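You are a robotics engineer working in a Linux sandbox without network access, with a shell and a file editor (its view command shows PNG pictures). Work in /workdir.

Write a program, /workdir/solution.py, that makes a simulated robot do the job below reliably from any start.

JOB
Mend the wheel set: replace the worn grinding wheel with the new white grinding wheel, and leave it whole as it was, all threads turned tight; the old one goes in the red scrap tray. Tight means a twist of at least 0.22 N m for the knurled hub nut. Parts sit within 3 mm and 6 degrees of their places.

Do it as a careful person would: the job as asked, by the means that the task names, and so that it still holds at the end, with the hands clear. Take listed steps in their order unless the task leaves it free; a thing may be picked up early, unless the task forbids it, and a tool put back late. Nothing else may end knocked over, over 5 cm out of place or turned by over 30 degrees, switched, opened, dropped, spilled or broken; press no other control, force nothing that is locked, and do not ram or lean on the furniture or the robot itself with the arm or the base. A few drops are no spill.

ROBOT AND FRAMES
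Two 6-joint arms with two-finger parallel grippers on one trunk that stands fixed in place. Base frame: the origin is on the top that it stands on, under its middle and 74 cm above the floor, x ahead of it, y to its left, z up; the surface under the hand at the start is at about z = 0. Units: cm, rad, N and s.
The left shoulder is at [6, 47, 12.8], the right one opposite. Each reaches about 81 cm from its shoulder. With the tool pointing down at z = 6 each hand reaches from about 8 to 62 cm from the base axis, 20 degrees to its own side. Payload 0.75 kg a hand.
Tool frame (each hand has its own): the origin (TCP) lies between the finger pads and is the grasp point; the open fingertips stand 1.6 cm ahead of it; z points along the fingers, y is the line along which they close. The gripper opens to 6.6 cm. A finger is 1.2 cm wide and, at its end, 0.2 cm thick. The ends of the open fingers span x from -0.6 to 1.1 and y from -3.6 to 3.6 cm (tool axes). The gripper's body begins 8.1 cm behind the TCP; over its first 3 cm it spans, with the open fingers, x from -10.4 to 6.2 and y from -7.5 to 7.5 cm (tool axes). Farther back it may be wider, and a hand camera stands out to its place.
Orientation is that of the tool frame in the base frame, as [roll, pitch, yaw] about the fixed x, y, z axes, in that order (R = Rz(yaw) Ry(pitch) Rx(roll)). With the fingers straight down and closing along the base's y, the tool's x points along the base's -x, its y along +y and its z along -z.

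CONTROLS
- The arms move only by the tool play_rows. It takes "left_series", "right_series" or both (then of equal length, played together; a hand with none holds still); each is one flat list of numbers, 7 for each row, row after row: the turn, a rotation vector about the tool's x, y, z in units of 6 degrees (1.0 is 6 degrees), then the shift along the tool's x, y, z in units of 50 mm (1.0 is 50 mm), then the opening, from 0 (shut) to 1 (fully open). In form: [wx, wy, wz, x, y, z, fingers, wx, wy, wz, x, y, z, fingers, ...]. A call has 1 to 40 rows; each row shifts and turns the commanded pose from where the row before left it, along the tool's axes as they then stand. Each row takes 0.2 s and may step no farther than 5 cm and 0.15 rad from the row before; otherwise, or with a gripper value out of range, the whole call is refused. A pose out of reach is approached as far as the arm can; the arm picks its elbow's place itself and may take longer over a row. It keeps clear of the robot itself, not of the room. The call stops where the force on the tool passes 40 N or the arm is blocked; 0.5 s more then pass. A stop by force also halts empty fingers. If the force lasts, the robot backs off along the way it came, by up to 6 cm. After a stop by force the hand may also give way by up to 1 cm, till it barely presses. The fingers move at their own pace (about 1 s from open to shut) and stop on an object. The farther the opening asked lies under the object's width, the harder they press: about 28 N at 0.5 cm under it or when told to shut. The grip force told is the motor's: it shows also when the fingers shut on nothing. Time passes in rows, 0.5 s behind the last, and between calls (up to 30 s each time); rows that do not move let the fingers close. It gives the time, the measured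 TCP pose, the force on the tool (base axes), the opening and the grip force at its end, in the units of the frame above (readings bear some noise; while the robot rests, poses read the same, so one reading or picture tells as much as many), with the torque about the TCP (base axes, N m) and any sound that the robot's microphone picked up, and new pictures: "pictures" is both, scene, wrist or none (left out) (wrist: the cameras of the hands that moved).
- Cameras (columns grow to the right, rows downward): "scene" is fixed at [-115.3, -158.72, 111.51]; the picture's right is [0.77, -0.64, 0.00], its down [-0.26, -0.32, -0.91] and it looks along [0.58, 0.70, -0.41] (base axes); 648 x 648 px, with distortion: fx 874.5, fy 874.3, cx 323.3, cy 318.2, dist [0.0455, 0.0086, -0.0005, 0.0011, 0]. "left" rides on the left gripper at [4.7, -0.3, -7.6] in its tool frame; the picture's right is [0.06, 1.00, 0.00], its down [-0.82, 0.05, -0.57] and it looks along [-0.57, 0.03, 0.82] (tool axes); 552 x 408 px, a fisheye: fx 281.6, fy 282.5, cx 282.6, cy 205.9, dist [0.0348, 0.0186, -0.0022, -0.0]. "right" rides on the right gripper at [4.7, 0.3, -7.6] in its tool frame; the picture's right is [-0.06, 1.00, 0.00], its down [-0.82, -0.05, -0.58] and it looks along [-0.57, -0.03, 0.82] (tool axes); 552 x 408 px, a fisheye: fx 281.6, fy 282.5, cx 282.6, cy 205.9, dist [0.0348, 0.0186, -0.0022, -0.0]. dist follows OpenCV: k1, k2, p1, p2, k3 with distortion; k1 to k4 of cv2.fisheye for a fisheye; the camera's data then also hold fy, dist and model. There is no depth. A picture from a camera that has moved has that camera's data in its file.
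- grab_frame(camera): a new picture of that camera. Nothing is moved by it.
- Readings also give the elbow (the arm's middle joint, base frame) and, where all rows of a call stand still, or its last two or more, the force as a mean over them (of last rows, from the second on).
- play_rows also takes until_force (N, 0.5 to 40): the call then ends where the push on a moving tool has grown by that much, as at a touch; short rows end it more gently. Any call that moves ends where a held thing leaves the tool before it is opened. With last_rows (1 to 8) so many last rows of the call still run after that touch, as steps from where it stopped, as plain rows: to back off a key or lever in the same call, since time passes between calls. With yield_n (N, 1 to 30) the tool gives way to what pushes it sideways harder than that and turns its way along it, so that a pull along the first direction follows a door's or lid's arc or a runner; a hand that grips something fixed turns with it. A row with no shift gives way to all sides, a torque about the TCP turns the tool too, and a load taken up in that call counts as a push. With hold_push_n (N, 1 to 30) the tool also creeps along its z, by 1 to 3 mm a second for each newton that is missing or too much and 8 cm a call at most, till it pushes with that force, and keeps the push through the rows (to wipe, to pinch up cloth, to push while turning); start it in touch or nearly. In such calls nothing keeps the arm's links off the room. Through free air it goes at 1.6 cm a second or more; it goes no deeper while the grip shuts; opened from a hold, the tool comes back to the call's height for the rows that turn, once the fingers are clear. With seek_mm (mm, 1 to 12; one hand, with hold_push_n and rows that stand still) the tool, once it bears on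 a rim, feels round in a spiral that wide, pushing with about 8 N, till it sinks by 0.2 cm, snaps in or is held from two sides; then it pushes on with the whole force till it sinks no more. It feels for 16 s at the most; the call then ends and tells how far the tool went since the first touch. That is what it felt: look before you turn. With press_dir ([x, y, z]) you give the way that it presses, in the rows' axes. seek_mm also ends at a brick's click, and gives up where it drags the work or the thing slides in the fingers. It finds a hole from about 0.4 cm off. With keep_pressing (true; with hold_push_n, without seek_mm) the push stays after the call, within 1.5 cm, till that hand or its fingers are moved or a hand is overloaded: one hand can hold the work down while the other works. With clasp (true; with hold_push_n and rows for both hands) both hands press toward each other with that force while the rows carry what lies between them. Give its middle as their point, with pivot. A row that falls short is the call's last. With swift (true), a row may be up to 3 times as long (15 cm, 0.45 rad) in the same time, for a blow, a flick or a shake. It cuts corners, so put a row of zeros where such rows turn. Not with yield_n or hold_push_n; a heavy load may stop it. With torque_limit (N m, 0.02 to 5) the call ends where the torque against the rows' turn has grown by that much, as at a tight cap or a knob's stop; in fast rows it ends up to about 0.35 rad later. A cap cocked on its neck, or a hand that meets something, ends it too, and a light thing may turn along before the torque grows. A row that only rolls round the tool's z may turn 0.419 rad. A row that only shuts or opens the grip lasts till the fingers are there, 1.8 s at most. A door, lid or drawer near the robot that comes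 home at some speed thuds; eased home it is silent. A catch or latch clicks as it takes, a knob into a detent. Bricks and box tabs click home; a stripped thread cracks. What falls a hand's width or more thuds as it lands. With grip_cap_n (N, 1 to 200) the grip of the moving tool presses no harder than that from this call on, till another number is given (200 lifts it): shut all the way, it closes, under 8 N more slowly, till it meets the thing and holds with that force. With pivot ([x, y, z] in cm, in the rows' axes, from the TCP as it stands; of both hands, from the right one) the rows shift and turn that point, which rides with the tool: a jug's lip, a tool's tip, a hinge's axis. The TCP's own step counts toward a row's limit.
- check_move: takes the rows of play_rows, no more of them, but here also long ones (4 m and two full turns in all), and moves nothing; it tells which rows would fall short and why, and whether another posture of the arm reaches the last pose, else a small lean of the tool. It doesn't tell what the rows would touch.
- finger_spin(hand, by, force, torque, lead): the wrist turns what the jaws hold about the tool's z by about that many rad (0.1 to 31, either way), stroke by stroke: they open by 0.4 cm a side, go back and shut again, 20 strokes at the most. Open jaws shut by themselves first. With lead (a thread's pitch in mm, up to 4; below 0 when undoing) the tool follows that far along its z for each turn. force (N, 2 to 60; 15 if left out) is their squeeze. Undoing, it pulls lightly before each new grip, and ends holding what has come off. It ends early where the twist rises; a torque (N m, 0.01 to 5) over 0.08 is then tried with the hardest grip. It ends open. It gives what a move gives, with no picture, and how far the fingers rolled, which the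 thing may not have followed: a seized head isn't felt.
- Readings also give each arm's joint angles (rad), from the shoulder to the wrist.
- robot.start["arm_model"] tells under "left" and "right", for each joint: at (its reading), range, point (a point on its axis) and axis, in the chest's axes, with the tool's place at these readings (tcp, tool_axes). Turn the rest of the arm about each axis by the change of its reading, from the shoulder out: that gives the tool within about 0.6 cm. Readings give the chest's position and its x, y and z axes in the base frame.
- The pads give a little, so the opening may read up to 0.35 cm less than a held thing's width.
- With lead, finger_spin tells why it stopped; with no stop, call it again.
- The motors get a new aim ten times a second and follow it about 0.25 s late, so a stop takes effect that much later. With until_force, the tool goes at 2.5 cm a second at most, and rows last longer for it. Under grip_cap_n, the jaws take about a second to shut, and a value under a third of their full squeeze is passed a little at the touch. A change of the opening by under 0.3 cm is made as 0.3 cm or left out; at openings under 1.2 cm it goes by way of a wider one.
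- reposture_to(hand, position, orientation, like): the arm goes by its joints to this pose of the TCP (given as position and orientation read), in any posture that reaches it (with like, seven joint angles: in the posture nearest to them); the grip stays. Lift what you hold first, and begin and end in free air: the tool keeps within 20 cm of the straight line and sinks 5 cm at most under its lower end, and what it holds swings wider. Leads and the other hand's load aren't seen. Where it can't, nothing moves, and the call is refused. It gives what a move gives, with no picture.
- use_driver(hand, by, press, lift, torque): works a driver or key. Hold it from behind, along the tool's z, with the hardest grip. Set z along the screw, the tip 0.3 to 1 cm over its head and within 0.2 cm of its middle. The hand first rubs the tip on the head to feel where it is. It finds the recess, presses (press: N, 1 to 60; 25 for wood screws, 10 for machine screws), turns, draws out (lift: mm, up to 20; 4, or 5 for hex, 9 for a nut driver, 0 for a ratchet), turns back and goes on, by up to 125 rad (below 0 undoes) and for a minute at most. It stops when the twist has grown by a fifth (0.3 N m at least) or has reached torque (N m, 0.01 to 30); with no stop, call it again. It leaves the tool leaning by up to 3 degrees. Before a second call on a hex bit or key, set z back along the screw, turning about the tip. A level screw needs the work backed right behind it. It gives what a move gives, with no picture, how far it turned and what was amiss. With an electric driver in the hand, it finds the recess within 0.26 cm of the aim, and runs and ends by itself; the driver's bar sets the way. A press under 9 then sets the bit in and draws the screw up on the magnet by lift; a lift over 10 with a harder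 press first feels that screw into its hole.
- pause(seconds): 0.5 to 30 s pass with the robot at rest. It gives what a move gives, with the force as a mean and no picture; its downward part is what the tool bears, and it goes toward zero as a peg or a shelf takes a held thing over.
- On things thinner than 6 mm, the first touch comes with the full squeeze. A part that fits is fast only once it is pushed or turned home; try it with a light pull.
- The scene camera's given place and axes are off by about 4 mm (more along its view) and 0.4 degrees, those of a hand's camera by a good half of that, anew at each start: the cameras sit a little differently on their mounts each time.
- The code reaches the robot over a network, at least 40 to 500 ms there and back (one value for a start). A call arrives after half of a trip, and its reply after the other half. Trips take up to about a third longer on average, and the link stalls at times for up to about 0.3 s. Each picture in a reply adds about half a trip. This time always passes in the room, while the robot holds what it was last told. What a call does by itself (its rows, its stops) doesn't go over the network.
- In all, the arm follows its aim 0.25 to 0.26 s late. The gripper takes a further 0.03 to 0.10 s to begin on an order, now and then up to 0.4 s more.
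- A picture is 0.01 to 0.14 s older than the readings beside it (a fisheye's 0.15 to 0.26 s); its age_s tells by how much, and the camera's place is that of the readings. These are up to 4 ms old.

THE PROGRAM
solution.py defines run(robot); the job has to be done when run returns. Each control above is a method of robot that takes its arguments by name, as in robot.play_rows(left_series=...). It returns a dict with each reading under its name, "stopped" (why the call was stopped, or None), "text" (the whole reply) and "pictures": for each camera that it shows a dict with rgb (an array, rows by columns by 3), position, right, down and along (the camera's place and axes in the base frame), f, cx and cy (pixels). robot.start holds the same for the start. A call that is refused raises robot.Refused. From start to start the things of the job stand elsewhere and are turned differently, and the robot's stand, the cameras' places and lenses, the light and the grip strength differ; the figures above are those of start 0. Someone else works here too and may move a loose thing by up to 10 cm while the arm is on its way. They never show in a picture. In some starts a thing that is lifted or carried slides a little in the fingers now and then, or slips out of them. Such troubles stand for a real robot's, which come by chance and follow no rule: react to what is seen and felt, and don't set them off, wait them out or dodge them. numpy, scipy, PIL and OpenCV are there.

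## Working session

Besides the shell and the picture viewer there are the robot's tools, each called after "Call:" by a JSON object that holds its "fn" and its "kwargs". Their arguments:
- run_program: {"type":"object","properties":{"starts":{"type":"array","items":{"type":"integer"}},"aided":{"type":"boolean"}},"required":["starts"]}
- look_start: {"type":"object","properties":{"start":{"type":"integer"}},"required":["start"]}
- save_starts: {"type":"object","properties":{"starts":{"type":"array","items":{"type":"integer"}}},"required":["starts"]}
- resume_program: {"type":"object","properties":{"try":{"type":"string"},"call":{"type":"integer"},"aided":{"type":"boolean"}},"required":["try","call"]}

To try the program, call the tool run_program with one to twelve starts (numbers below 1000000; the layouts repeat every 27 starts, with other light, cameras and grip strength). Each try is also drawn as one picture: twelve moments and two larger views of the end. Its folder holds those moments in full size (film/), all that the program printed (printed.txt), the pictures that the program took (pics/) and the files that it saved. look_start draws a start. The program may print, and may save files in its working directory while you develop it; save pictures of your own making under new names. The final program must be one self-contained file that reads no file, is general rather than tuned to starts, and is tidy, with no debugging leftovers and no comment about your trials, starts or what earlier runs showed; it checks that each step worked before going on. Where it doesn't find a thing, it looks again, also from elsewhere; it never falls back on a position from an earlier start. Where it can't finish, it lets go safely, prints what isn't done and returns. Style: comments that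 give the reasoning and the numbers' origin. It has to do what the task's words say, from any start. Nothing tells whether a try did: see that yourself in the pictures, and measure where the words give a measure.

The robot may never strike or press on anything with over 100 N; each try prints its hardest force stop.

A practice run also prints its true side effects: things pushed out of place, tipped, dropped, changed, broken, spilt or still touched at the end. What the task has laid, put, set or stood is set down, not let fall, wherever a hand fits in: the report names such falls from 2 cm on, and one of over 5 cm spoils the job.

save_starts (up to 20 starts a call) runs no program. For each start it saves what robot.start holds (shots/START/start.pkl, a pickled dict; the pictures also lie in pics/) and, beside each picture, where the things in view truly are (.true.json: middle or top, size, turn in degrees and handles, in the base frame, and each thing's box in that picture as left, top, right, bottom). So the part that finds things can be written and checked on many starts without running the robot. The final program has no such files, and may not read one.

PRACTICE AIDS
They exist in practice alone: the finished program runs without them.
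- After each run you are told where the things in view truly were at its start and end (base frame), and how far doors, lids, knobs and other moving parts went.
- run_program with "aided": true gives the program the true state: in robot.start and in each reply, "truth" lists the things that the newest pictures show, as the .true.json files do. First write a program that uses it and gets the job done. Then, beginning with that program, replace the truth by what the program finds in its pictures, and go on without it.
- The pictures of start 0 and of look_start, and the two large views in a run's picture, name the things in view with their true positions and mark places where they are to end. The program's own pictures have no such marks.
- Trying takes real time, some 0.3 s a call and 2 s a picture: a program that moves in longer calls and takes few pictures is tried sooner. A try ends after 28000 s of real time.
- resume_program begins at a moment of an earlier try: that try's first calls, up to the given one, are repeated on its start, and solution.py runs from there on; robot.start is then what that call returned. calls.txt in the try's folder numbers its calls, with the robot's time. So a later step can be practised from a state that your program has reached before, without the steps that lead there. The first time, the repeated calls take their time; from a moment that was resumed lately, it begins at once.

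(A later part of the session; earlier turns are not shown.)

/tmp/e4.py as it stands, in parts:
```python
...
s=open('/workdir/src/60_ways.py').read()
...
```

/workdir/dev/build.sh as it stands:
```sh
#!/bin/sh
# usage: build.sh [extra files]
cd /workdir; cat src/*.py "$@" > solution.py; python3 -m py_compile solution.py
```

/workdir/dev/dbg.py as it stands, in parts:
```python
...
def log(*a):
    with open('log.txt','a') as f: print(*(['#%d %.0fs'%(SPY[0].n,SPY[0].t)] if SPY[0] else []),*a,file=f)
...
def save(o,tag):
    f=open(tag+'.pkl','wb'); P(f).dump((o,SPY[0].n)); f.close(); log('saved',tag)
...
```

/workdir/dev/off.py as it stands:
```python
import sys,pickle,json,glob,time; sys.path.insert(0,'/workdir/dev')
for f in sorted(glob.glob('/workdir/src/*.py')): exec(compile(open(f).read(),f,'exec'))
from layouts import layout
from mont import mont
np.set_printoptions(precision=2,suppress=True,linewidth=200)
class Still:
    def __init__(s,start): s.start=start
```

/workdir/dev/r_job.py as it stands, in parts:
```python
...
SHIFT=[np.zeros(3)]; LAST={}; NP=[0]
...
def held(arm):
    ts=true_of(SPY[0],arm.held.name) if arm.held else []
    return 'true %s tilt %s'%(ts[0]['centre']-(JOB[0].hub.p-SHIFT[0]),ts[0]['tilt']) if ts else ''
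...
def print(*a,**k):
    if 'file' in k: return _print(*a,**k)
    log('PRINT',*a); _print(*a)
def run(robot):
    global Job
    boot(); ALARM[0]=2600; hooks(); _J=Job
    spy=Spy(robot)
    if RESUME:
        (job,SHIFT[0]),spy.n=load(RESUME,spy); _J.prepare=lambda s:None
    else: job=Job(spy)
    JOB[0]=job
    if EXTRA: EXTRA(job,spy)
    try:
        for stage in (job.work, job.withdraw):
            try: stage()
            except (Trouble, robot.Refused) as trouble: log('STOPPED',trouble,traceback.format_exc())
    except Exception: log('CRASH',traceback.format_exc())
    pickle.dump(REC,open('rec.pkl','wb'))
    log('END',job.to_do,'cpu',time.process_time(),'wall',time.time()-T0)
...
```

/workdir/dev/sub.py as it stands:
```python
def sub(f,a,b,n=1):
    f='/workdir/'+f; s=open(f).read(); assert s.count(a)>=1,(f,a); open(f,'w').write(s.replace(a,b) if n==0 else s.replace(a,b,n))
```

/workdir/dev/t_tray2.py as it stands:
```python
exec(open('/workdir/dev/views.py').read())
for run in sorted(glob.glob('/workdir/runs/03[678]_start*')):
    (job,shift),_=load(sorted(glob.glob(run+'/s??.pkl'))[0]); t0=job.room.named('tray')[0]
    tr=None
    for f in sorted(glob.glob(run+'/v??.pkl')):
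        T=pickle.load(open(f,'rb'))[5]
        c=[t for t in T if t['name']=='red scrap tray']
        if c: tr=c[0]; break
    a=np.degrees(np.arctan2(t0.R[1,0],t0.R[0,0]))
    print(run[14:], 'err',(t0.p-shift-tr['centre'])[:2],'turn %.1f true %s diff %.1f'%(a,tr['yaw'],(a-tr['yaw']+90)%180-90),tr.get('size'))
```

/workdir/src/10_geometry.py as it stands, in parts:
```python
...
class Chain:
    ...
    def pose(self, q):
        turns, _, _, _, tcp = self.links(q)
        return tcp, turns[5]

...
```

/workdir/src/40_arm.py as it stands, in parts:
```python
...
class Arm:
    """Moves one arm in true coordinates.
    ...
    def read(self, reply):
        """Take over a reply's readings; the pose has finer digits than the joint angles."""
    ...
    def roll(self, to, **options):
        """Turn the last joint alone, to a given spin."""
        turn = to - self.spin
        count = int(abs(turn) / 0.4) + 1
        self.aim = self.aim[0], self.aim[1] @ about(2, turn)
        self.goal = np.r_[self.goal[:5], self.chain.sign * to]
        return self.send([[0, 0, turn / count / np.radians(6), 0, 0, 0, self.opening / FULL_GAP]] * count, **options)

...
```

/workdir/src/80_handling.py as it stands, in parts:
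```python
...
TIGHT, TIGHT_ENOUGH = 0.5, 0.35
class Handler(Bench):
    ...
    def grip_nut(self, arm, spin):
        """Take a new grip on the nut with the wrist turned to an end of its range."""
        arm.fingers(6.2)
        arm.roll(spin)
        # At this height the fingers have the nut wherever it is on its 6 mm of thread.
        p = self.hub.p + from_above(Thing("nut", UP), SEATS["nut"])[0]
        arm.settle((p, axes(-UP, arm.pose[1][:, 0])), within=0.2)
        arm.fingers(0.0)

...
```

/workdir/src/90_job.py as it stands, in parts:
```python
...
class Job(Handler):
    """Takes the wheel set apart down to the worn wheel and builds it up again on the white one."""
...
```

```bash
cd /workdir && sed 's/np.float64//g' runs/042_start113/log.txt | grep -v "^#.*search" | awk '/SCREWED/{exit} {print}' | tail -40 | cut -c1-130; sed 's/np.float64//g' runs/042_start113/log.txt | grep -A46 UNDO
```

```text
#397 680s   ease left True z 17.73 lag [ 0.05 -0.01  0.33] gap 4.89 true [-0.1  0.  17. ] tilt 1
#399 683s   roll -2.85 -> -2.84 twist 0.05 lag [ 0.06 -0.02  0.3 ] gap 6.19
#400 683s      nut yaw [(62.0, [18.0, 7.5, 16.8])]
#405 692s   roll 2.85 -> 2.83 twist 0.06 lag [ 0.08 -0.    0.14] gap 4.96
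#406 692s      nut yaw [(97.0, [18.0, 7.5, 16.6])]
#408 697s   roll -2.85 -> -2.84 twist 0.01 lag [0.1  0.03 0.19] gap 6.15
#409 697s      nut yaw [(97.0, [18.0, 7.5, 16.6])]
#413 704s   roll 2.85 -> 2.84 twist 0.05 lag [ 0.1  -0.02  0.23] gap 4.87
#414 704s      nut yaw [(132.0, [18.0, 7.5, 16.5])]
#416 709s   roll -2.85 -> -2.84 twist 0.0 lag [0.08 0.1  0.28] gap 6.17
#417 709s      nut yaw [(132.0, [18.0, 7.5, 16.5])]
#422 717s   roll 2.85 -> 2.83 twist 0.08 lag [0.06 0.02 0.26] gap 4.96
#423 717s      nut yaw [(167.0, [18.0, 7.5, 16.4])]
#425 723s   roll -2.85 -> -2.84 twist 0.01 lag [-0.07  0.06  0.3 ] gap 6.24
#426 723s      nut yaw [(167.0, [18.0, 7.5, 16.4])]
#431 731s   roll 2.85 -> 2.84 twist 0.03 lag [0.06 0.03 0.09] gap 4.89
#432 731s      nut yaw [(-159.0, [18.0, 7.5, 16.2])]
#434 736s   roll -2.85 -> -2.83 twist 0.0 lag [0.04 0.05 0.13] gap 6.17
#435 736s      nut yaw [(-159.0, [18.0, 7.5, 16.2])]
#439 742s    play_rows stopped in row 9 (left hand): the torque grew by the amount asked; the commanded pose is now the measured o
#439 742s   roll 2.85 -> -0.19 twist 0.27 lag [0. 0. 0.] gap 4.87
#440 742s      nut yaw [(76.0, [18.0, 7.5, 16.2])]
#441 743s   roll -0.13 -> -0.19 twist 0.16 lag [ 0.02 -0.05 -0.  ] gap 4.89
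#442 743s      nut yaw [(76.0, [18.0, 7.5, 16.2])]
#443 744s   roll -0.07 -> -0.13 twist 0.24 lag [ 0.04 -0.16 -0.02] gap 4.87
#444 744s      nut yaw [(76.0, [18.0, 7.5, 16.2])]
#445 746s   roll -0.01 -> -0.08 twist 0.35 lag [ 0.06 -0.16 -0.02] gap 4.87
#446 746s      nut yaw [(73.0, [18.0, 7.5, 16.2])]
#447 747s   roll 0.05 -> -0.02 twist 0.4 lag [ 0.08 -0.18 -0.02] gap 4.87
#448 747s      nut yaw [(70.0, [18.0, 7.5, 16.2])]
#449 748s   roll 0.11 -> 0.04 twist 0.4 lag [ 0.12 -0.18 -0.  ] gap 4.87
#450 748s      nut yaw [(67.0, [18.0, 7.5, 16.2])]
#451 749s   roll 0.17 -> 0.10 twist 0.43 lag [ 0.14 -0.2  -0.01] gap 4.87
#452 749s      nut yaw [(65.0, [18.0, 7.5, 16.2])]
#453 750s   roll 0.23 -> 0.16 twist 0.46 lag [ 0.15 -0.21 -0.01] gap 4.87
#454 750s      nut yaw [(61.0, [18.0, 7.5, 16.2])]
#455 751s   roll 0.29 -> 0.20 twist 0.64 lag [ 0.14 -0.21 -0.02] gap 4.89
#456 751s      nut yaw [(61.0, [18.0, 7.5, 16.2])]
#458 754s   roll -1.09 -> -1.13 twist 0.0 lag [ 0.11 -0.37  0.1 ] gap 6.58
#459 754s      nut yaw [(61.0, [18.0, 7.5, 16.2])]
#578 824s UNDO ((0.969), -0.16, 4.89, [61.0])
((0.948), -0.2, 4.87, [61.0])
((0.94), -0.42, 4.87, [61.0])
((0.93), -0.46, 4.87, [61.0])
((0.909), -0.48, 4.87, [62.0])
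((0.884), -0.46, 4.87, [64.0])
((0.871), -0.46, 4.87, [64.0])
((0.847), -0.42, 4.87, [65.0])
((0.824), -0.45, 4.87, [67.0])
((0.807), -0.41, 4.87, [68.0])
((0.778), -0.38, 4.87, [69.0])
((0.76), -0.38, 4.87, [70.0])
((0.743), -0.36, 4.87, [71.0])
((0.717), -0.35, 4.87, [73.0])
((0.695), -0.32, 4.87, [74.0])
((0.669), -0.29, 4.87, [76.0])
((0.653), -0.29, 4.87, [77.0])
((0.629), -0.23, 4.87, [78.0])
((0.615), -0.24, 4.87, [79.0])
((0.583), -0.22, 4.87, [80.0])
((0.56), -0.17, 4.87, [82.0])
((0.542), -0.19, 4.87, [83.0])
((0.52), -0.18, 4.87, [84.0])
((0.5), -0.12, 4.87, [85.0])
((0.486), -0.14, 4.87, [86.0])
((0.454), -0.09, 4.87, [88.0])
((0.44), -0.08, 4.87, [89.0])
((0.42), -0.07, 4.87, [90.0])
((0.396), -0.11, 4.87, [91.0])
((0.373), -0.05, 4.87, [93.0])
((0.355), -0.04, 4.87, [94.0])
((0.332), -0.08, 4.87, [95.0])
((0.318), -0.08, 4.87, [96.0])
((0.297), -0.07, 4.87, [97.0])
((0.274), -0.05, 4.87, [98.0])
((0.257), -0.06, 4.87, [99.0])
((0.238), -0.06, 4.87, [100.0])
((0.216), -0.04, 4.87, [102.0])
((0.191), -0.08, 4.87, [103.0])
((0.177), -0.05, 4.87, [104.0])
((0.161), -0.07, 4.87, [105.0])
((0.138), -0.06, 4.87, [106.0])
((0.121), -0.05, 4.87, [107.0])
((0.097), -0.08, 4.87, [108.0])
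((0.079), -0.06, 4.87, [109.0])
#580 826s WITHDRAW []
#581 829s END [] cpu 4.095681447 wall 576.4352207183838
```

```bash
cd /workdir && python3 - <<'E'
exec(open('dev/sub.py').read())
sub('src/80_handling.py','''        arm.roll(spin)
        return twist > TIGHT_ENOUGH and turns > 3.3''','''        arm.roll(spin)
        print(f"The nut went down by {turns:.1f} turns and took a twist of {twist:.2f} N m.")
        return twist > TIGHT_ENOUGH and turns > 3.3''')
E
sh dev/build.sh dev/dbg.py dev/r_job.py; ls runs/041_start1000/pics | grep png | wc -l; grep -n "grab_frame" runs/041_start1000/calls.txt | tr '\n' ' '
```

```text
52
5:5 7.0 s grab_frame 8:8 9.7 s grab_frame 12:12 16.6 s grab_frame 16:16 26.0 s grab_frame 21:21 34.0 s grab_frame 25:25 38.7 s grab_frame 30:30 46.3 s grab_frame 35:35 54.7 s grab_frame 39:39 61.6 s grab_frame 43:43 70.4 s grab_frame 48:48 80.5 s grab_frame 53:53 86.8 s grab_frame 58:58 94.4 s grab_frame 108:108 216.3 s grab_frame 114:114 223.6 s grab_frame 128:128 244.7 s grab_frame 134:134 252.1 s grab_frame 149:149 273.9 s grab_frame 155:155 281.3 s grab_frame 174:174 314.2 s grab_frame 181:181 326.6 s grab_frame 199:199 352.8 s grab_frame 205:205 359.6 s grab_frame 223:223 393.6 s grab_frame 231:231 409.2 s grab_frame 236:236 417.6 s grab_frame 251:251 443.9 s grab_frame 264:264 470.9 s grab_frame 269:269 478.2 s grab_frame 279:279 491.4 s grab_frame 283:283 497.4 s grab_frame 288:288 507.3 s grab_frame 300:300 522.6 s grab_frame 306:306 530.4 s grab_frame 310:310 534.7 s grab_frame 322:322 551.4 s grab_frame 335:335 576.4 s grab_frame 340:340 583.5 s grab_frame 356:356 611.8 s grab_frame 371:371 639.0 s grab_frame 377:377 647.5 s grab_frame 389:389 663.1 s grab_frame 401:401 684.5 s grab_frame 406:406 690.1 s grab_frame 418:418 705.7 s grab_frame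 430:430 725.9 s grab_frame 435:435 731.0 s grab_frame 450:450 749.7 s grab_frame 507:507 837.3 s grab_frame 
```

Call:
{"fn": "run_program", "kwargs": {"starts": [1000,128,129,130,131,132,133,134,135,136,137,138], "aided": true}}

```text
start 1000: the program ran to its end; ended at 793 s after 466 calls; force stops 0; side effects: none; picture: runs/043_start1000/film.png
truly, at the start (base frame, cm): white grinding wheel middle [30.0, -16.8, 4.1], turned 140.0 degrees; green wheel spacer middle [12.0, 2.5, 9.5], turned 90.0 degrees; pink grinding wheel middle [12.0, 2.5, 11.4], turned 90.0 degrees; steel flange middle [12.0, 2.5, 12.8], turned 90.0 degrees; brass thrust collar middle [12.0, 2.5, 14.4], turned 90.0 degrees; knurled hub nut middle [12.0, 2.5, 16.2], turned 90.0 degrees; worn grinding wheel middle [12.0, 2.5, 7.6], turned 90.0 degrees; scrap top [23.3, 24.1, 0.4], turned 102.0 degrees; wheel rest middle [30.0, -16.8, 2.3], turned 115.0 degrees; red scrap tray middle [23.3, 24.1, 1.5], turned 102.0 degrees; wheel rest middle [11.0, -28.5, 2.3], turned 90.0 degrees; wheel rest middle [-3.0, -13.5, 2.3], turned 90.0 degrees
truly, at the end (base frame, cm): white grinding wheel middle [12.0, 2.5, 7.6], turned -178.0 degrees; green wheel spacer middle [12.0, 2.5, 9.5], turned 0.0 degrees; pink grinding wheel middle [12.0, 2.5, 11.4], turned 105.0 degrees; steel flange middle [12.0, 2.5, 12.8], turned 122.0 degrees; brass thrust collar middle [12.0, 2.5, 14.4], turned -30.0 degrees; knurled hub nut middle [12.0, 2.5, 16.2], turned -111.0 degrees; worn grinding wheel middle [24.1, 24.8, 1.1], turned 172.0 degrees; scrap top [23.3, 24.1, 0.4], turned 102.0 degrees; red scrap tray middle [23.3, 24.1, 1.5], turned 102.0 degrees; wheel rest middle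 [11.0, -28.5, 2.3], turned 90.0 degrees; wheel rest middle [30.0, -16.8, 2.3], turned 115.0 degrees
The nut went down by 4.2 turns and took a twist of 0.67 N m.

start 128: the program ran to its end; ended at 776 s after 442 calls; force stops 0; side effects: none; picture: runs/043_start128/film.png
truly, at the start (base frame, cm): white grinding wheel middle [1.0, 15.4, 4.1], turned -96.0 degrees; green wheel spacer middle [18.0, 7.5, 9.5], turned -90.0 degrees; pink grinding wheel middle [18.0, 7.5, 11.4], turned -90.0 degrees; steel flange middle [18.0, 7.5, 12.8], turned -90.0 degrees; brass thrust collar middle [18.0, 7.5, 14.4], turned -90.0 degrees; knurled hub nut middle [18.0, 7.5, 16.2], turned -90.0 degrees; worn grinding wheel middle [18.0, 7.5, 7.6], turned -90.0 degrees; scrap top [14.3, -18.8, 0.4], turned -78.0 degrees; wheel rest middle [33.0, 23.5, 2.3], turned -90.0 degrees; leaflet middle [53.4, 7.9, 13.3], turned -80.0 degrees; wheel rest middle [19.0, 38.5, 2.3], turned -90.0 degrees; safety goggles middle [58.0, -36.5, 3.7], turned -110.0 degrees; wheel rest middle [1.0, 15.4, 2.3], turned -121.0 degrees
truly, at the end (base frame, cm): white grinding wheel middle [18.0, 7.5, 7.6], turned -62.0 degrees; green wheel spacer middle [18.0, 7.5, 9.5], turned -90.0 degrees; pink grinding wheel middle [18.0, 7.5, 11.4], turned -90.0 degrees; steel flange middle [18.0, 7.5, 12.8], turned 180.0 degrees; brass thrust collar middle [18.0, 7.5, 14.4], turned -90.0 degrees; knurled hub nut middle [18.0, 7.5, 16.2], turned 60.0 degrees; worn grinding wheel middle [13.8, -18.7, 1.1], turned -89.0 degrees; scrap top [14.3, -18.8, 0.4], turned -78.0 degrees; wheel rest middle [19.0, 38.5, 2.3], turned -90.0 degrees; wheel rest middle [33.0, 23.5, 2.3],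 turned -90.0 degrees; safety goggles middle [58.0, -36.5, 3.7], turned -110.0 degrees; work gloves middle [58.3, 50.3, 1.3], turned -78.0 degrees; red scrap tray middle [14.3, -18.8, 1.5], turned -78.0 degrees
The nut went down by 4.1 turns and took a twist of 0.72 N m.

start 129: the program ran to its end; ended at 804 s after 485 calls; force stops 0; side effects: none; picture: runs/043_start129/film.png
truly, at the start (base frame, cm): white grinding wheel middle [20.5, -8.9, 4.1], turned 135.0 degrees; green wheel spacer middle [12.0, 2.5, 9.5], turned 90.0 degrees; pink grinding wheel middle [12.0, 2.5, 11.4], turned 90.0 degrees; steel flange middle [12.0, 2.5, 12.8], turned 90.0 degrees; brass thrust collar middle [12.0, 2.5, 14.4], turned 90.0 degrees; knurled hub nut middle [12.0, 2.5, 16.2], turned 90.0 degrees; worn grinding wheel middle [12.0, 2.5, 7.6], turned 90.0 degrees; scrap top [19.8, 26.2, 0.4], turned 104.0 degrees; red scrap tray middle [19.8, 26.2, 1.5], turned 104.0 degrees; wheel rest middle [11.0, -28.5, 2.3], turned 90.0 degrees
truly, at the end (base frame, cm): white grinding wheel middle [12.0, 2.5, 7.6], turned 90.0 degrees; green wheel spacer middle [12.0, 2.5, 9.5], turned 30.0 degrees; pink grinding wheel middle [12.0, 2.5, 11.4], turned 90.0 degrees; steel flange middle [12.0, 2.5, 12.8], turned 105.0 degrees; brass thrust collar middle [12.0, 2.5, 14.4], turned 120.0 degrees; knurled hub nut middle [12.0, 2.5, 16.2], turned 61.0 degrees; worn grinding wheel middle [19.4, 26.1, 1.1], turned 151.0 degrees; scrap top [19.7, 26.2, 0.4], turned 104.0 degrees; red scrap tray middle [19.7, 26.2, 1.5], turned 104.0 degrees; wheel rest middle [11.0, -28.5, 2.3], turned 90.0 degrees
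Trying again, since the nut is not in the fingers.
The nut went down by 4.1 turns and took a twist of 0.57 N m.

start 130: the program ran to its end; ended at 758 s after 472 calls; force stops 0; side effects: none; picture: runs/043_start130/film.png
truly, at the start (base frame, cm): white grinding wheel middle [27.1, -7.1, 4.1], turned 120.0 degrees; green wheel spacer middle [12.0, 2.5, 9.5], turned 90.0 degrees; pink grinding wheel middle [12.0, 2.5, 11.4], turned 90.0 degrees; steel flange middle [12.0, 2.5, 12.8], turned 90.0 degrees; brass thrust collar middle [12.0, 2.5, 14.4], turned 90.0 degrees; knurled hub nut middle [12.0, 2.5, 16.2], turned 90.0 degrees; worn grinding wheel middle [12.0, 2.5, 7.6], turned 90.0 degrees; scrap top [11.2, 23.1, 0.4], turned 83.0 degrees; red scrap tray middle [11.2, 23.1, 1.5], turned 83.0 degrees; wheel rest middle [11.0, -28.5, 2.3], turned 90.0 degrees
truly, at the end (base frame, cm): white grinding wheel middle [12.0, 2.5, 7.6], turned 155.0 degrees; green wheel spacer middle [12.0, 2.5, 9.5], turned -13.0 degrees; pink grinding wheel middle [12.0, 2.5, 11.4], turned 113.0 degrees; steel flange middle [12.0, 2.5, 12.8], turned -61.0 degrees; brass thrust collar middle [12.0, 2.5, 14.4], turned 60.0 degrees; knurled hub nut middle [12.0, 2.5, 16.2], turned -128.0 degrees; worn grinding wheel middle [10.2, 23.0, 1.1], turned 67.0 degrees; scrap top [11.2, 23.1, 0.4], turned 83.0 degrees; wheel rest middle [11.0, -28.5, 2.3], turned 90.0 degrees; red scrap tray middle [11.2, 23.1, 1.5], turned 83.0 degrees
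Trying again, since the spacer did not come up.
The nut went down by 4.2 turns and took a twist of 0.62 N m.

start 131: the program ran to its end; ended at 901 s after 457 calls; force stops 0; side effects: none; picture: runs/043_start131/film.png
truly, at the start (base frame, cm): white grinding wheel middle [10.7, 18.3, 4.1], turned -55.0 degrees; pink grinding wheel middle [13.0, 2.5, 11.4], turned -90.0 degrees; steel flange middle [13.0, 2.5, 12.8], turned -90.0 degrees; brass thrust collar middle [13.0, 2.5, 14.4], turned -90.0 degrees; knurled hub nut middle [13.0, 2.5, 16.2], turned -90.0 degrees; worn grinding wheel middle [13.0, 2.5, 7.6], turned -90.0 degrees; scrap top [14.2, -22.1, 0.4], turned -116.0 degrees; wheel rest middle [28.0, 18.5, 2.3], turned -90.0 degrees; leaflet middle [48.4, -6.4, 13.3], turned -83.0 degrees; wheel rest middle [10.7, 18.3, 2.3], turned -80.0 degrees; red scrap tray middle [14.2, -22.1, 1.5], turned -116.0 degrees; wheel rest middle [14.0, 33.5, 2.3], turned -90.0 degrees
truly, at the end (base frame, cm): white grinding wheel middle [13.0, 2.5, 7.6], turned -65.0 degrees; green wheel spacer middle [13.0, 2.5, 9.5], turned -105.0 degrees; pink grinding wheel middle [13.0, 2.5, 11.4], turned -179.0 degrees; steel flange middle [13.0, 2.5, 12.8], turned -29.0 degrees; brass thrust collar middle [13.0, 2.5, 14.4], turned -90.0 degrees; knurled hub nut middle [13.0, 2.5, 16.2], turned 92.0 degrees; worn grinding wheel middle [15.5, -23.5, 1.1], turned -84.0 degrees; scrap top [14.2, -22.1, 0.4], turned -116.0 degrees; safety goggles middle [53.0, -41.5, 3.7], turned -110.0 degrees; wheel rest middle [14.0, 33.5, 2.3], turned -90.0 degrees; work gloves middle [53.2, 45.3, 1.3], turned -78.0 degrees; red scrap tray middle [14.2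, -22.1, 1.5], turned -116.0 degrees; wheel rest middle [28.0, 18.5, 2.3], turned -90.0 degrees
The nut went down by 4.1 turns and took a twist of 0.56 N m.

start 132: the program ran to its end; ended at 885 s after 475 calls; force stops 0; side effects: none; picture: runs/043_start132/film.png
truly, at the start (base frame, cm): white grinding wheel middle [30.9, -8.1, 4.1], turned 108.0 degrees; pink grinding wheel middle [12.0, 2.5, 11.4], turned 90.0 degrees; steel flange middle [12.0, 2.5, 12.8], turned 90.0 degrees; brass thrust collar middle [12.0, 2.5, 14.4], turned 90.0 degrees; knurled hub nut middle [12.0, 2.5, 16.2], turned 90.0 degrees; worn grinding wheel middle [12.0, 2.5, 7.6], turned 90.0 degrees; scrap top [17.7, 22.8, 0.4], turned 94.0 degrees; red scrap tray middle [17.7, 22.8, 1.5], turned 94.0 degrees; wheel rest middle [11.0, -28.5, 2.3], turned 90.0 degrees; wheel rest middle [30.9, -8.1, 2.3], turned 83.0 degrees
truly, at the end (base frame, cm): white grinding wheel middle [12.0, 2.5, 7.6], turned 146.0 degrees; pink grinding wheel middle [12.0, 2.5, 11.4], turned 98.0 degrees; steel flange middle [12.0, 2.5, 12.8], turned 45.0 degrees; brass thrust collar middle [12.0, 2.5, 14.4], turned 56.0 degrees; knurled hub nut middle [12.0, 2.5, 16.2], turned 115.0 degrees; worn grinding wheel middle [16.0, 22.9, 1.1], turned 133.0 degrees; scrap top [17.7, 22.8, 0.4], turned 94.0 degrees; wheel rest middle [11.0, -28.5, 2.3], turned 90.0 degrees; red scrap tray middle [17.7, 22.8, 1.5], turned 94.0 degrees
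Trying again, since the collar is not in the fingers.
The nut went down by 4.1 turns and took a twist of 0.58 N m.

start 133: the program ran to its end; ended at 960 s after 463 calls; force stops 0; side effects: none; picture: runs/043_start133/film.png
truly, at the start (base frame, cm): white grinding wheel middle [26.8, -2.5, 4.1], turned 138.0 degrees; green wheel spacer middle [12.0, 2.5, 9.5], turned 90.0 degrees; pink grinding wheel middle [12.0, 2.5, 11.4], turned 90.0 degrees; steel flange middle [12.0, 2.5, 12.8], turned 90.0 degrees; brass thrust collar middle [12.0, 2.5, 14.4], turned 90.0 degrees; knurled hub nut middle [12.0, 2.5, 16.2], turned 90.0 degrees; worn grinding wheel middle [12.0, 2.5, 7.6], turned 90.0 degrees; scrap top [20.0, 21.4, 0.4], turned 87.0 degrees; red scrap tray middle [20.0, 21.4, 1.5], turned 87.0 degrees; wheel rest middle [26.8, -2.5, 2.3], turned 113.0 degrees; wheel rest middle [11.0, -28.5, 2.3], turned 90.0 degrees
truly, at the end (base frame, cm): white grinding wheel middle [12.0, 2.5, 7.6], turned 159.0 degrees; green wheel spacer middle [12.0, 2.5, 9.5], turned 16.0 degrees; pink grinding wheel middle [12.0, 2.5, 11.4], turned 98.0 degrees; steel flange middle [12.0, 2.5, 12.8], turned 60.0 degrees; brass thrust collar middle [12.0, 2.5, 14.4], turned 18.0 degrees; knurled hub nut middle [12.0, 2.5, 16.2], turned 103.0 degrees; worn grinding wheel middle [21.0, 21.8, 1.1], turned 136.0 degrees; scrap top [20.0, 21.4, 0.4], turned 87.0 degrees; wheel rest middle [11.0, -28.5, 2.3], turned 90.0 degrees; red scrap tray middle [20.0, 21.4, 1.5], turned 87.0 degrees
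The nut went down by 4.1 turns and took a twist of 0.70 N m.

start 134: the program ran to its end; ended at 766 s after 451 calls; force stops 0; side effects: none; picture: runs/043_start134/film.png
truly, at the start (base frame, cm): white grinding wheel middle [0.5, 21.2, 4.1], turned -101.0 degrees; green wheel spacer middle [13.0, 2.5, 9.5], turned -90.0 degrees; pink grinding wheel middle [13.0, 2.5, 11.4], turned -90.0 degrees; steel flange middle [13.0, 2.5, 12.8], turned -90.0 degrees; brass thrust collar middle [13.0, 2.5, 14.4], turned -90.0 degrees; knurled hub nut middle [13.0, 2.5, 16.2], turned -90.0 degrees; worn grinding wheel middle [13.0, 2.5, 7.6], turned -90.0 degrees; scrap top [20.9, -18.4, 0.4], turned -73.0 degrees; wheel rest middle [28.0, 18.5, 2.3], turned -90.0 degrees; leaflet middle [49.8, -0.3, 13.3], turned -93.0 degrees; red scrap tray middle [20.9, -18.4, 1.5], turned -73.0 degrees; wheel rest middle [14.0, 33.5, 2.3], turned -90.0 degrees; wheel rest middle [0.5, 21.2, 2.3], turned -126.0 degrees
truly, at the end (base frame, cm): white grinding wheel middle [13.0, 2.5, 7.6], turned -100.0 degrees; green wheel spacer middle [13.0, 2.5, 9.5], turned -120.0 degrees; pink grinding wheel middle [13.0, 2.5, 11.4], turned -88.0 degrees; steel flange middle [13.0, 2.5, 12.8], turned -90.0 degrees; brass thrust collar middle [13.0, 2.5, 14.4], turned -165.0 degrees; knurled hub nut middle [13.0, 2.5, 16.2], turned 66.0 degrees; worn grinding wheel middle [20.9, -17.6, 1.1], turned -104.0 degrees; scrap top [20.9, -18.4, 0.4], turned -73.0 degrees; safety goggles middle [53.0, -41.5, 3.7], turned -110.0 degrees; wheel rest middle [14.0, 33.5, 2.3], turned -90.0 degrees; work gloves middle [53.3, 45.3, 1.3], turned -78.0 degrees; wheel rest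 middle [28.0, 18.5, 2.3], turned -90.0 degrees; red scrap tray middle [20.9, -18.4, 1.5], turned -73.0 degrees
The nut went down by 4.2 turns and took a twist of 0.57 N m.

start 135: the program ran to its end; ended at 754 s after 449 calls; force stops 0; side effects: none; picture: runs/043_start135/film.png
truly, at the start (base frame, cm): white grinding wheel middle [6.0, 18.5, 4.1], turned -85.0 degrees; green wheel spacer middle [18.0, -2.5, 9.5], turned -90.0 degrees; pink grinding wheel middle [18.0, -2.5, 11.4], turned -90.0 degrees; steel flange middle [18.0, -2.5, 12.8], turned -90.0 degrees; brass thrust collar middle [18.0, -2.5, 14.4], turned -90.0 degrees; knurled hub nut middle [18.0, -2.5, 16.2], turned -90.0 degrees; worn grinding wheel middle [18.0, -2.5, 7.6], turned -90.0 degrees; scrap top [23.5, -22.7, 0.4], turned -57.0 degrees; red scrap tray middle [23.5, -22.7, 1.5], turned -57.0 degrees; leaflet middle [50.5, -7.2, 13.3], turned -89.0 degrees; wheel rest middle [19.0, 28.5, 2.3], turned -90.0 degrees; work gloves middle [58.2, 40.3, 1.3], turned -78.0 degrees
truly, at the end (base frame, cm): white grinding wheel middle [18.0, -2.4, 7.6], turned -112.0 degrees; green wheel spacer middle [18.0, -2.5, 9.5], turned -75.0 degrees; pink grinding wheel middle [18.0, -2.4, 11.4], turned -90.0 degrees; steel flange middle [18.0, -2.5, 12.8], turned -120.0 degrees; brass thrust collar middle [18.0, -2.5, 14.4], turned -90.0 degrees; knurled hub nut middle [18.0, -2.5, 16.2], turned 40.0 degrees; worn grinding wheel middle [22.4, -21.6, 1.1], turned -171.0 degrees; scrap top [23.5, -22.7, 0.4], turned -57.0 degrees; wheel rest middle [19.0, 28.5, 2.3], turned -90.0 degrees; safety goggles middle [58.0, -46.5, 3.7], turned -110.0 degrees; red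 scrap tray middle [23.5, -22.7, 1.5], turned -57.0 degrees; work gloves middle [58.2, 40.3, 1.3], turned -78.0 degrees
The nut went down by 4.1 turns and took a twist of 0.62 N m.

start 136: the program ran to its end; ended at 814 s after 481 calls; force stops 0; side effects: none; picture: runs/043_start136/film.png
truly, at the start (base frame, cm): white grinding wheel middle [30.0, -16.8, 4.1], turned 140.0 degrees; pink grinding wheel middle [12.0, 2.5, 11.4], turned 90.0 degrees; steel flange middle [12.0, 2.5, 12.8], turned 90.0 degrees; brass thrust collar middle [12.0, 2.5, 14.4], turned 90.0 degrees; knurled hub nut middle [12.0, 2.5, 16.2], turned 90.0 degrees; worn grinding wheel middle [12.0, 2.5, 7.6], turned 90.0 degrees; scrap top [23.3, 24.1, 0.4], turned 102.0 degrees; wheel rest middle [30.0, -16.8, 2.3], turned 115.0 degrees; red scrap tray middle [23.3, 24.1, 1.5], turned 102.0 degrees; wheel rest middle [11.0, -28.5, 2.3], turned 90.0 degrees; wheel rest middle [-3.0, -13.5, 2.3], turned 90.0 degrees
truly, at the end (base frame, cm): white grinding wheel middle [12.0, 2.4, 7.6], turned -180.0 degrees; pink grinding wheel middle [12.0, 2.5, 11.4], turned 106.0 degrees; steel flange middle [12.0, 2.5, 12.8], turned 120.0 degrees; brass thrust collar middle [12.0, 2.5, 14.4], turned -30.0 degrees; knurled hub nut middle [12.0, 2.5, 16.2], turned -97.0 degrees; worn grinding wheel middle [23.3, 24.3, 1.1], turned 174.0 degrees; scrap top [23.2, 24.1, 0.4], turned 102.0 degrees; red scrap tray middle [23.2, 24.1, 1.5], turned 102.0 degrees; wheel rest middle [11.0, -28.5, 2.3], turned 90.0 degrees; wheel rest middle [30.0, -16.8, 2.3], turned 115.0 degrees
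The nut went down by 4.1 turns and took a twist of 0.72 N m.

start 137: the program ran to its end; ended at 801 s after 456 calls; force stops 0; side effects: none; picture: runs/043_start137/film.png
truly, at the start (base frame, cm): white grinding wheel middle [4.1, 20.4, 4.1], turned -30.0 degrees; pink grinding wheel middle [18.0, 7.5, 11.4], turned -90.0 degrees; steel flange middle [18.0, 7.5, 12.8], turned -90.0 degrees; brass thrust collar middle [18.0, 7.5, 14.4], turned -90.0 degrees; knurled hub nut middle [18.0, 7.5, 16.2], turned -90.0 degrees; worn grinding wheel middle [18.0, 7.5, 7.6], turned -90.0 degrees; scrap top [16.5, -24.3, 0.4], turned -109.0 degrees; wheel rest middle [33.0, 23.5, 2.3], turned -90.0 degrees; wheel rest middle [19.0, 38.5, 2.3], turned -90.0 degrees; wheel rest middle [4.1, 20.4, 2.3], turned -55.0 degrees; safety goggles middle [58.0, -36.5, 3.7], turned -110.0 degrees; red scrap tray middle [16.5, -24.3, 1.5], turned -109.0 degrees; leaflet middle [56.8, -1.5, 13.3], turned -91.0 degrees
truly, at the end (base frame, cm): white grinding wheel middle [18.0, 7.6, 7.6], turned 22.0 degrees; pink grinding wheel middle [18.0, 7.6, 11.4], turned -90.0 degrees; steel flange middle [18.0, 7.6, 12.8], turned -90.0 degrees; brass thrust collar middle [18.0, 7.5, 14.4], turned -135.0 degrees; knurled hub nut middle [18.0, 7.5, 16.2], turned 39.0 degrees; worn grinding wheel middle [15.7, -23.8, 1.1], turned -45.0 degrees; scrap top [16.5, -24.3, 0.4], turned -109.0 degrees; wheel rest middle [19.0, 38.5, 2.3], turned -90.0 degrees; wheel rest middle [33.0, 23.5, 2.3], turned -90.0 degrees; red scrap tray middle [16.5, -24.3, 1.5], turned -109.0 degrees; safety goggles middle [58.0, -36.5, 3.7], turned -110.0 degrees; work gloves middle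 [58.3, 50.3, 1.3], turned -78.0 degrees
Trying again, since the robot will not let its hand go to the white wheel that way.
The nut went down by 4.1 turns and took a twist of 0.62 N m.

start 138: the program ran to its end; ended at 761 s after 452 calls; force stops 0; side effects: none; picture: runs/043_start138/film.png
truly, at the start (base frame, cm): white grinding wheel middle [25.9, -11.7, 4.1], turned 122.0 degrees; green wheel spacer middle [12.0, 2.5, 9.5], turned 90.0 degrees; pink grinding wheel middle [12.0, 2.5, 11.4], turned 90.0 degrees; steel flange middle [12.0, 2.5, 12.8], turned 90.0 degrees; brass thrust collar middle [12.0, 2.5, 14.4], turned 90.0 degrees; knurled hub nut middle [12.0, 2.5, 16.2], turned 90.0 degrees; worn grinding wheel middle [12.0, 2.5, 7.6], turned 90.0 degrees; scrap top [20.4, 22.1, 0.4], turned 94.0 degrees; red scrap tray middle [20.4, 22.1, 1.5], turned 94.0 degrees; wheel rest middle [11.0, -28.5, 2.3], turned 90.0 degrees; wheel rest middle [25.9, -11.7, 2.3], turned 97.0 degrees
truly, at the end (base frame, cm): white grinding wheel middle [12.0, 2.5, 7.6], turned 138.0 degrees; green wheel spacer middle [12.0, 2.5, 9.5], turned 120.0 degrees; pink grinding wheel middle [12.0, 2.4, 11.4], turned 89.0 degrees; steel flange middle [12.0, 2.5, 12.8], turned 91.0 degrees; brass thrust collar middle [12.0, 2.5, 14.4], turned 75.0 degrees; knurled hub nut middle [12.0, 2.5, 16.2], turned -142.0 degrees; worn grinding wheel middle [21.5, 22.3, 1.1], turned 143.0 degrees; scrap top [20.4, 22.1, 0.4], turned 94.0 degrees; wheel rest middle [11.0, -28.5, 2.3], turned 90.0 degrees; red scrap tray middle [20.4, 22.1, 1.5], turned 94.0 degrees
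The nut went down by 4.2 turns and took a twist of 0.54 N m.
```

```bash
cd /workdir; grep -B22 -A6 "did not come up" runs/043_start130/log.txt | cut -c1-200; export OMP_NUM_THREADS=1; sed -i 's#03\[678\]_start#04[3-9]_start#' dev/t_tray2.py; python3 dev/t_tray2.py
```

```text
#241 399s   ease right True z 6.05 lag [-0.04 -0.11 -0.09] gap 6.59 
#242 399s       TRUTH white grinding wheel [27.1 -7.1  4.1] -> [27.1 -6.8  4.6] 12
#244 403s   ease right True z 7.31 lag [ 0.07  0.   -0.01] gap 1.26 true [15.3 -9.2  5.7] tilt 15
#245 405s   ease right True z 9.50 lag [-0.23 -0.03 -0.18] gap 1.26 true [14.9 -9.3  7.8] tilt 15
#246 409s   ease right True z 16.45 lag [0.04 0.09 0.06] gap 1.26 true [15.2 -9.1 14.8] tilt 15
#247 409s    check_move  ['every row is in reach']
#252 417s   grip [-0.11  0.64  6.39] [ -0.5  -57.29   0.77] white wheel [12.1   3.22 18.58] err [-0.06 -0.05  0.13] tilt 0.5/0 true [11.8, 3.2, 19.1] slack [-0.03 -0.01 -0.  ]
#252 417s LOWER white wheel [12.35  2.57  6.9 ] bearing 292 clear 2.5 [ 0.87 -0.    2.3   1.72  1.15  2.42]
#256 425s   wriggle 0.3 True z 16.58 lag [0.18 0.02 0.07] gap 1.26 true [ 0.2  0.1 16.6] tilt 1
#258 431s   wriggle 0.3 True z 14.66 lag [0.08 0.04 0.2 ] gap 1.26 true [ 0.   0.  14.6] tilt 0
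#259 434s   ease right True z 9.63 lag [0.04 0.05 0.12] gap 1.26 true [0.  0.  9.6] tilt 0
#264 442s   search white wheel 1 [12.48  2.56  6.9   0.  ] 0.92
#264 442s   refind True white wheel [12.39  2.51  6.9 ] err [ 0.03 -0.05 -0.05] tilt 0.0/0 true [12.0, 2.5, 7.6]
#264 442s saved s09
#264 442s PICK spacer left bearing 90 roll 0 clear 2.5 [ 0.5  -0.31  2.38 -0.01  1.07 -1.08]
#269 450s   search spacer 1 [26.07 36.24  0.    0.  ] 0.96
#269 450s   refind True spacer [26.26 36.36  0.  ] err [-0.2   0.2  -0.05] tilt 0.0/0 true [26.1, 36.1, 1.3]
#270 450s    check_move  ['every row is in reach']
#271 450s       TRUTH green wheel spacer [26.1 36.1  1.3] -> [30.1 42.   1.3] 0
#272 451s       TRUTH green wheel spacer [30.1 42.   1.3] -> [31.1 43.4  1.3] 0
#272 453s   ease left True z 3.78 lag [-0.09 -0.06 -0.02] gap 6.59 
#273 454s   ease left True z 2.54 lag [-0.02 -0.05 -0.06] gap 6.59 
#276 459s PRINT Trying again, since the spacer did not come up.
#277 459s LOCATE spacer [26.26 36.36  0.  ] err [-5.2  -7.1  -0.05] tilt 0.0/0 true [31.1, 43.4, 1.3]
#284 466s   search spacer 2 [31.1  43.51  0.    0.  ] 0.91
#284 466s   search spacer 2 None 0.0
#284 466s   search spacer 2 [15.22 26.38  1.7   0.  ] 0.15
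#284 466s   search spacer 2 None 0.0
#284 466s   search spacer 2 None 0.0
043_start1000 err [-0.01  0.1 ] turn 102.3 true 102.0 diff 0.3 [20.0, 22.0, 3.0]
043_start128 err [ 0.22 -0.11] turn 102.6 true -78.0 diff 0.6 [20.0, 22.0, 3.0]
043_start129 err [-0.08  0.07] turn 103.8 true 104.0 diff -0.2 [20.0, 22.0, 3.0]
043_start130 err [-0.14  0.03] turn 82.9 true 83.0 diff -0.1 [20.0, 22.0, 3.0]
043_start131 err [-0.04 -0.03] turn 64.4 true -116.0 diff 0.4 [20.0, 22.0, 3.0]
043_start132 err [-0.05  0.04] turn 93.8 true 94.0 diff -0.2 [20.0, 22.0, 3.0]
043_start133 err [-0.09  0.18] turn 87.4 true 87.0 diff 0.4 [20.0, 22.0, 3.0]
043_start134 err [ 0.   -0.07] turn 107.0 true -73.0 diff 0.0 [20.0, 22.0, 3.0]
043_start135 err [-0.02 -0.04] turn 122.4 true -57.0 diff -0.6 [20.0, 22.0, 3.0]
043_start136 err [-0.05  0.16] turn 102.3 true 102.0 diff 0.3 [20.0, 22.0, 3.0]
043_start137 err [-0.04 -0.08] turn 70.3 true -109.0 diff -0.7 [20.0, 22.0, 3.0]
043_start138 err [0.04 0.13] turn 93.7 true 94.0 diff -0.3 [20.0, 22.0, 3.0]
```

```bash
cd /workdir && cat dev/t_cover.py | head -40; grep -h -B1 "LOCATED" runs/03[1-8]_start*/log.txt runs/043*/log.txt >/dev/null; for d in runs/03[1-8]_start* runs/043*; do grep -H "PRINT Trying\|LOCATED\|TIP " $d/log.txt | sed 's#runs/##; s#/log.txt##; s/Trying again, since//; s/err \[[^]]*\]//' | cut -c1-150; done | grep -A1 "not in the fingers" | grep LOCATED | awk '{$2="";$3=""; print}' | head -70
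```

```text
exec(open('/workdir/dev/off.py').read()); exec(open('/workdir/dev/mock.py').read())
name=sys.argv[1]
for s in map(int,sys.argv[2:]):
    t=time.time(); r=Mock(s); b=Job(r); b.room.things+=r.things; pl=b.planner; room=b.room; hub=b.hub=room.named('hub')[0]; room.middle=hub.p
    for a in b.arms: a.q=a.goal=a.home.copy()
    room.things=[x for x in room.things if x.name not in ('nut','collar','flange') or x.name==name]
    part=room.named(name)[0]; tray=room.named('tray')[0]
    print(s,'hub',hub.p,'tray',tray.p)
    for x in np.arange(20,-20.1,-2):
        line=''
        for y in np.arange(30,-30.1,-2):
            p=hub.p+[x,y,0]; intray=(np.abs((p-tray.p)@tray.R)[:2]<[10,11]).all(); p[2]=0.4*intray
            on=tray if intray else None
            if (np.abs(p-hub.p)[:2]<6).all(): p[2]=1.05
            part.p,part.on=p,on
            P=np.vstack([p+circle(part.radius,z) for z in (0.2,part.height)])
            if room.distance(P,[part]).min()<0 or min(base_distance(P,a.chain.shoulder).min() for a in b.arms)<0: line+='##'; continue
            if any(pl.ways(a,part,on,p,True) for a in b.arms): line+='. '
            elif any(pl.ways(a,part,on,p,True,LEANS) for a in b.arms): line+='l '
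            else: line+='X '
        print(line,flush=True)
    print('%.0fs'%(time.time()-t))
032_start11:#201   spacer [17.95 7.68 8.2 ] tilt 0.0/0 true [18.0, 7.5, 9.5] hub
032_start13:#114   nut [13.37 2.01 15.15] tilt 0.0/0 true [13.0, 2.5, 16.8] hub
032_start22:#224   spacer [ 2.35 -33.14 0. ] tilt 0.0/90 true [0.2, -32.9, 2.9] None
036_start37:#283   spacer [ 25.1 -33.77 0. ] tilt 0.0/0 true [25.5, -33.4, 1.3] None
036_start49:#209   spacer [12.31 2.59 8.2 ] tilt 0.0/0 true [12.0, 2.5, 9.5] hub
037_start102:#118   nut [27.11 7.69 -0. ] tilt 0.0/0 true [27.2, 7.6, 1.0] None
037_start103:#352   flange [-5.05 23.56 -0. ] tilt 0.0/0 true [-5.1, 23.6, 0.8] None
037_start105:#134   collar [11.97 2.71 13.6 ] tilt 0.0/13 true [11.9, 2.6, 15.0] hub
037_start107:#294   spacer [32.9 30.92 -0. ] tilt 0.0/0 true [32.2, 31.1, 1.3] None
037_start111:#139   collar [6.33 7.86 8.2 ] tilt 0.0/0 true [9.6, 8.5, 12.8] worn wheel
038_start103:#135   collar [12.39 2.53 13.6 ] tilt 0.0/0 true [12.0, 2.5, 14.4] hub
038_start103:#401   collar [-5.49 14.93 -0. ] tilt 0.0/0 true [-5.7, 15.0, 0.8] None
038_start115:#427   collar [38.82 -1.26 -0. ] tilt 0.0/0 true [38.7, -1.2, 0.8] None
038_start115:#512   nut [31.7 1.41 -0. ] tilt 0.0/0 true [31.6, 1.5, 1.0] None
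038_start117:#137   collar [18.71 2.44 13.6 ] tilt 0.0/0 true [18.0, 2.5, 14.4] hub
038_start119:#139   collar [17.92 7.72 13.6 ] tilt 0.0/0 true [18.0, 7.5, 14.4] hub
043_start129:#111   nut [22.79 1.3 -0. ] tilt 0.0/0 true [22.8, 1.3, 1.0] None
043_start132:#136   collar [12.26 2.22 13.6 ] tilt 0.0/12 true [12.1, 2.4, 15.0] hub
```

```bash
cd /workdir && cat > dev/r_drop.py <<'E'

def EXTRA(job,spy):
    rng=np.random.default_rng(int(spy.start['pictures']['scene']['rgb'].sum()))
    D=dict(k=None,open=0)
    b=Job.bring
    def bring(s,p,w):
        save((s,SHIFT[0]),'s%02d'%(14-len(s.to_do)))
        D['k']=int(rng.integers(2,36)) if not p.is_wheel and rng.random()<0.55 else None; D['open']=0
        return b(s,p,w)
    Job.bring=bring
    send=Arm.send
    def send2(s,rows,**o):
        rows=np.array(rows,float)
        if s.held and D['k'] is not None and not o:
            for r in rows:
                D['k']-=1
                if -3<=D['k']<0:
                    r[6]=1.0
                    if D['k']==-1: log('DROP',s.held.name,'hand before call',s.pose[0]-job.hub.p)
        return send(s,rows,**o)
    Arm.send=send2
E
sed -i 's/ALARM\[0\]=2600/ALARM[0]=4500/' dev/r_job.py; sh dev/build.sh dev/dbg.py dev/r_job.py dev/r_drop.py
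```

```text
(no output)
```

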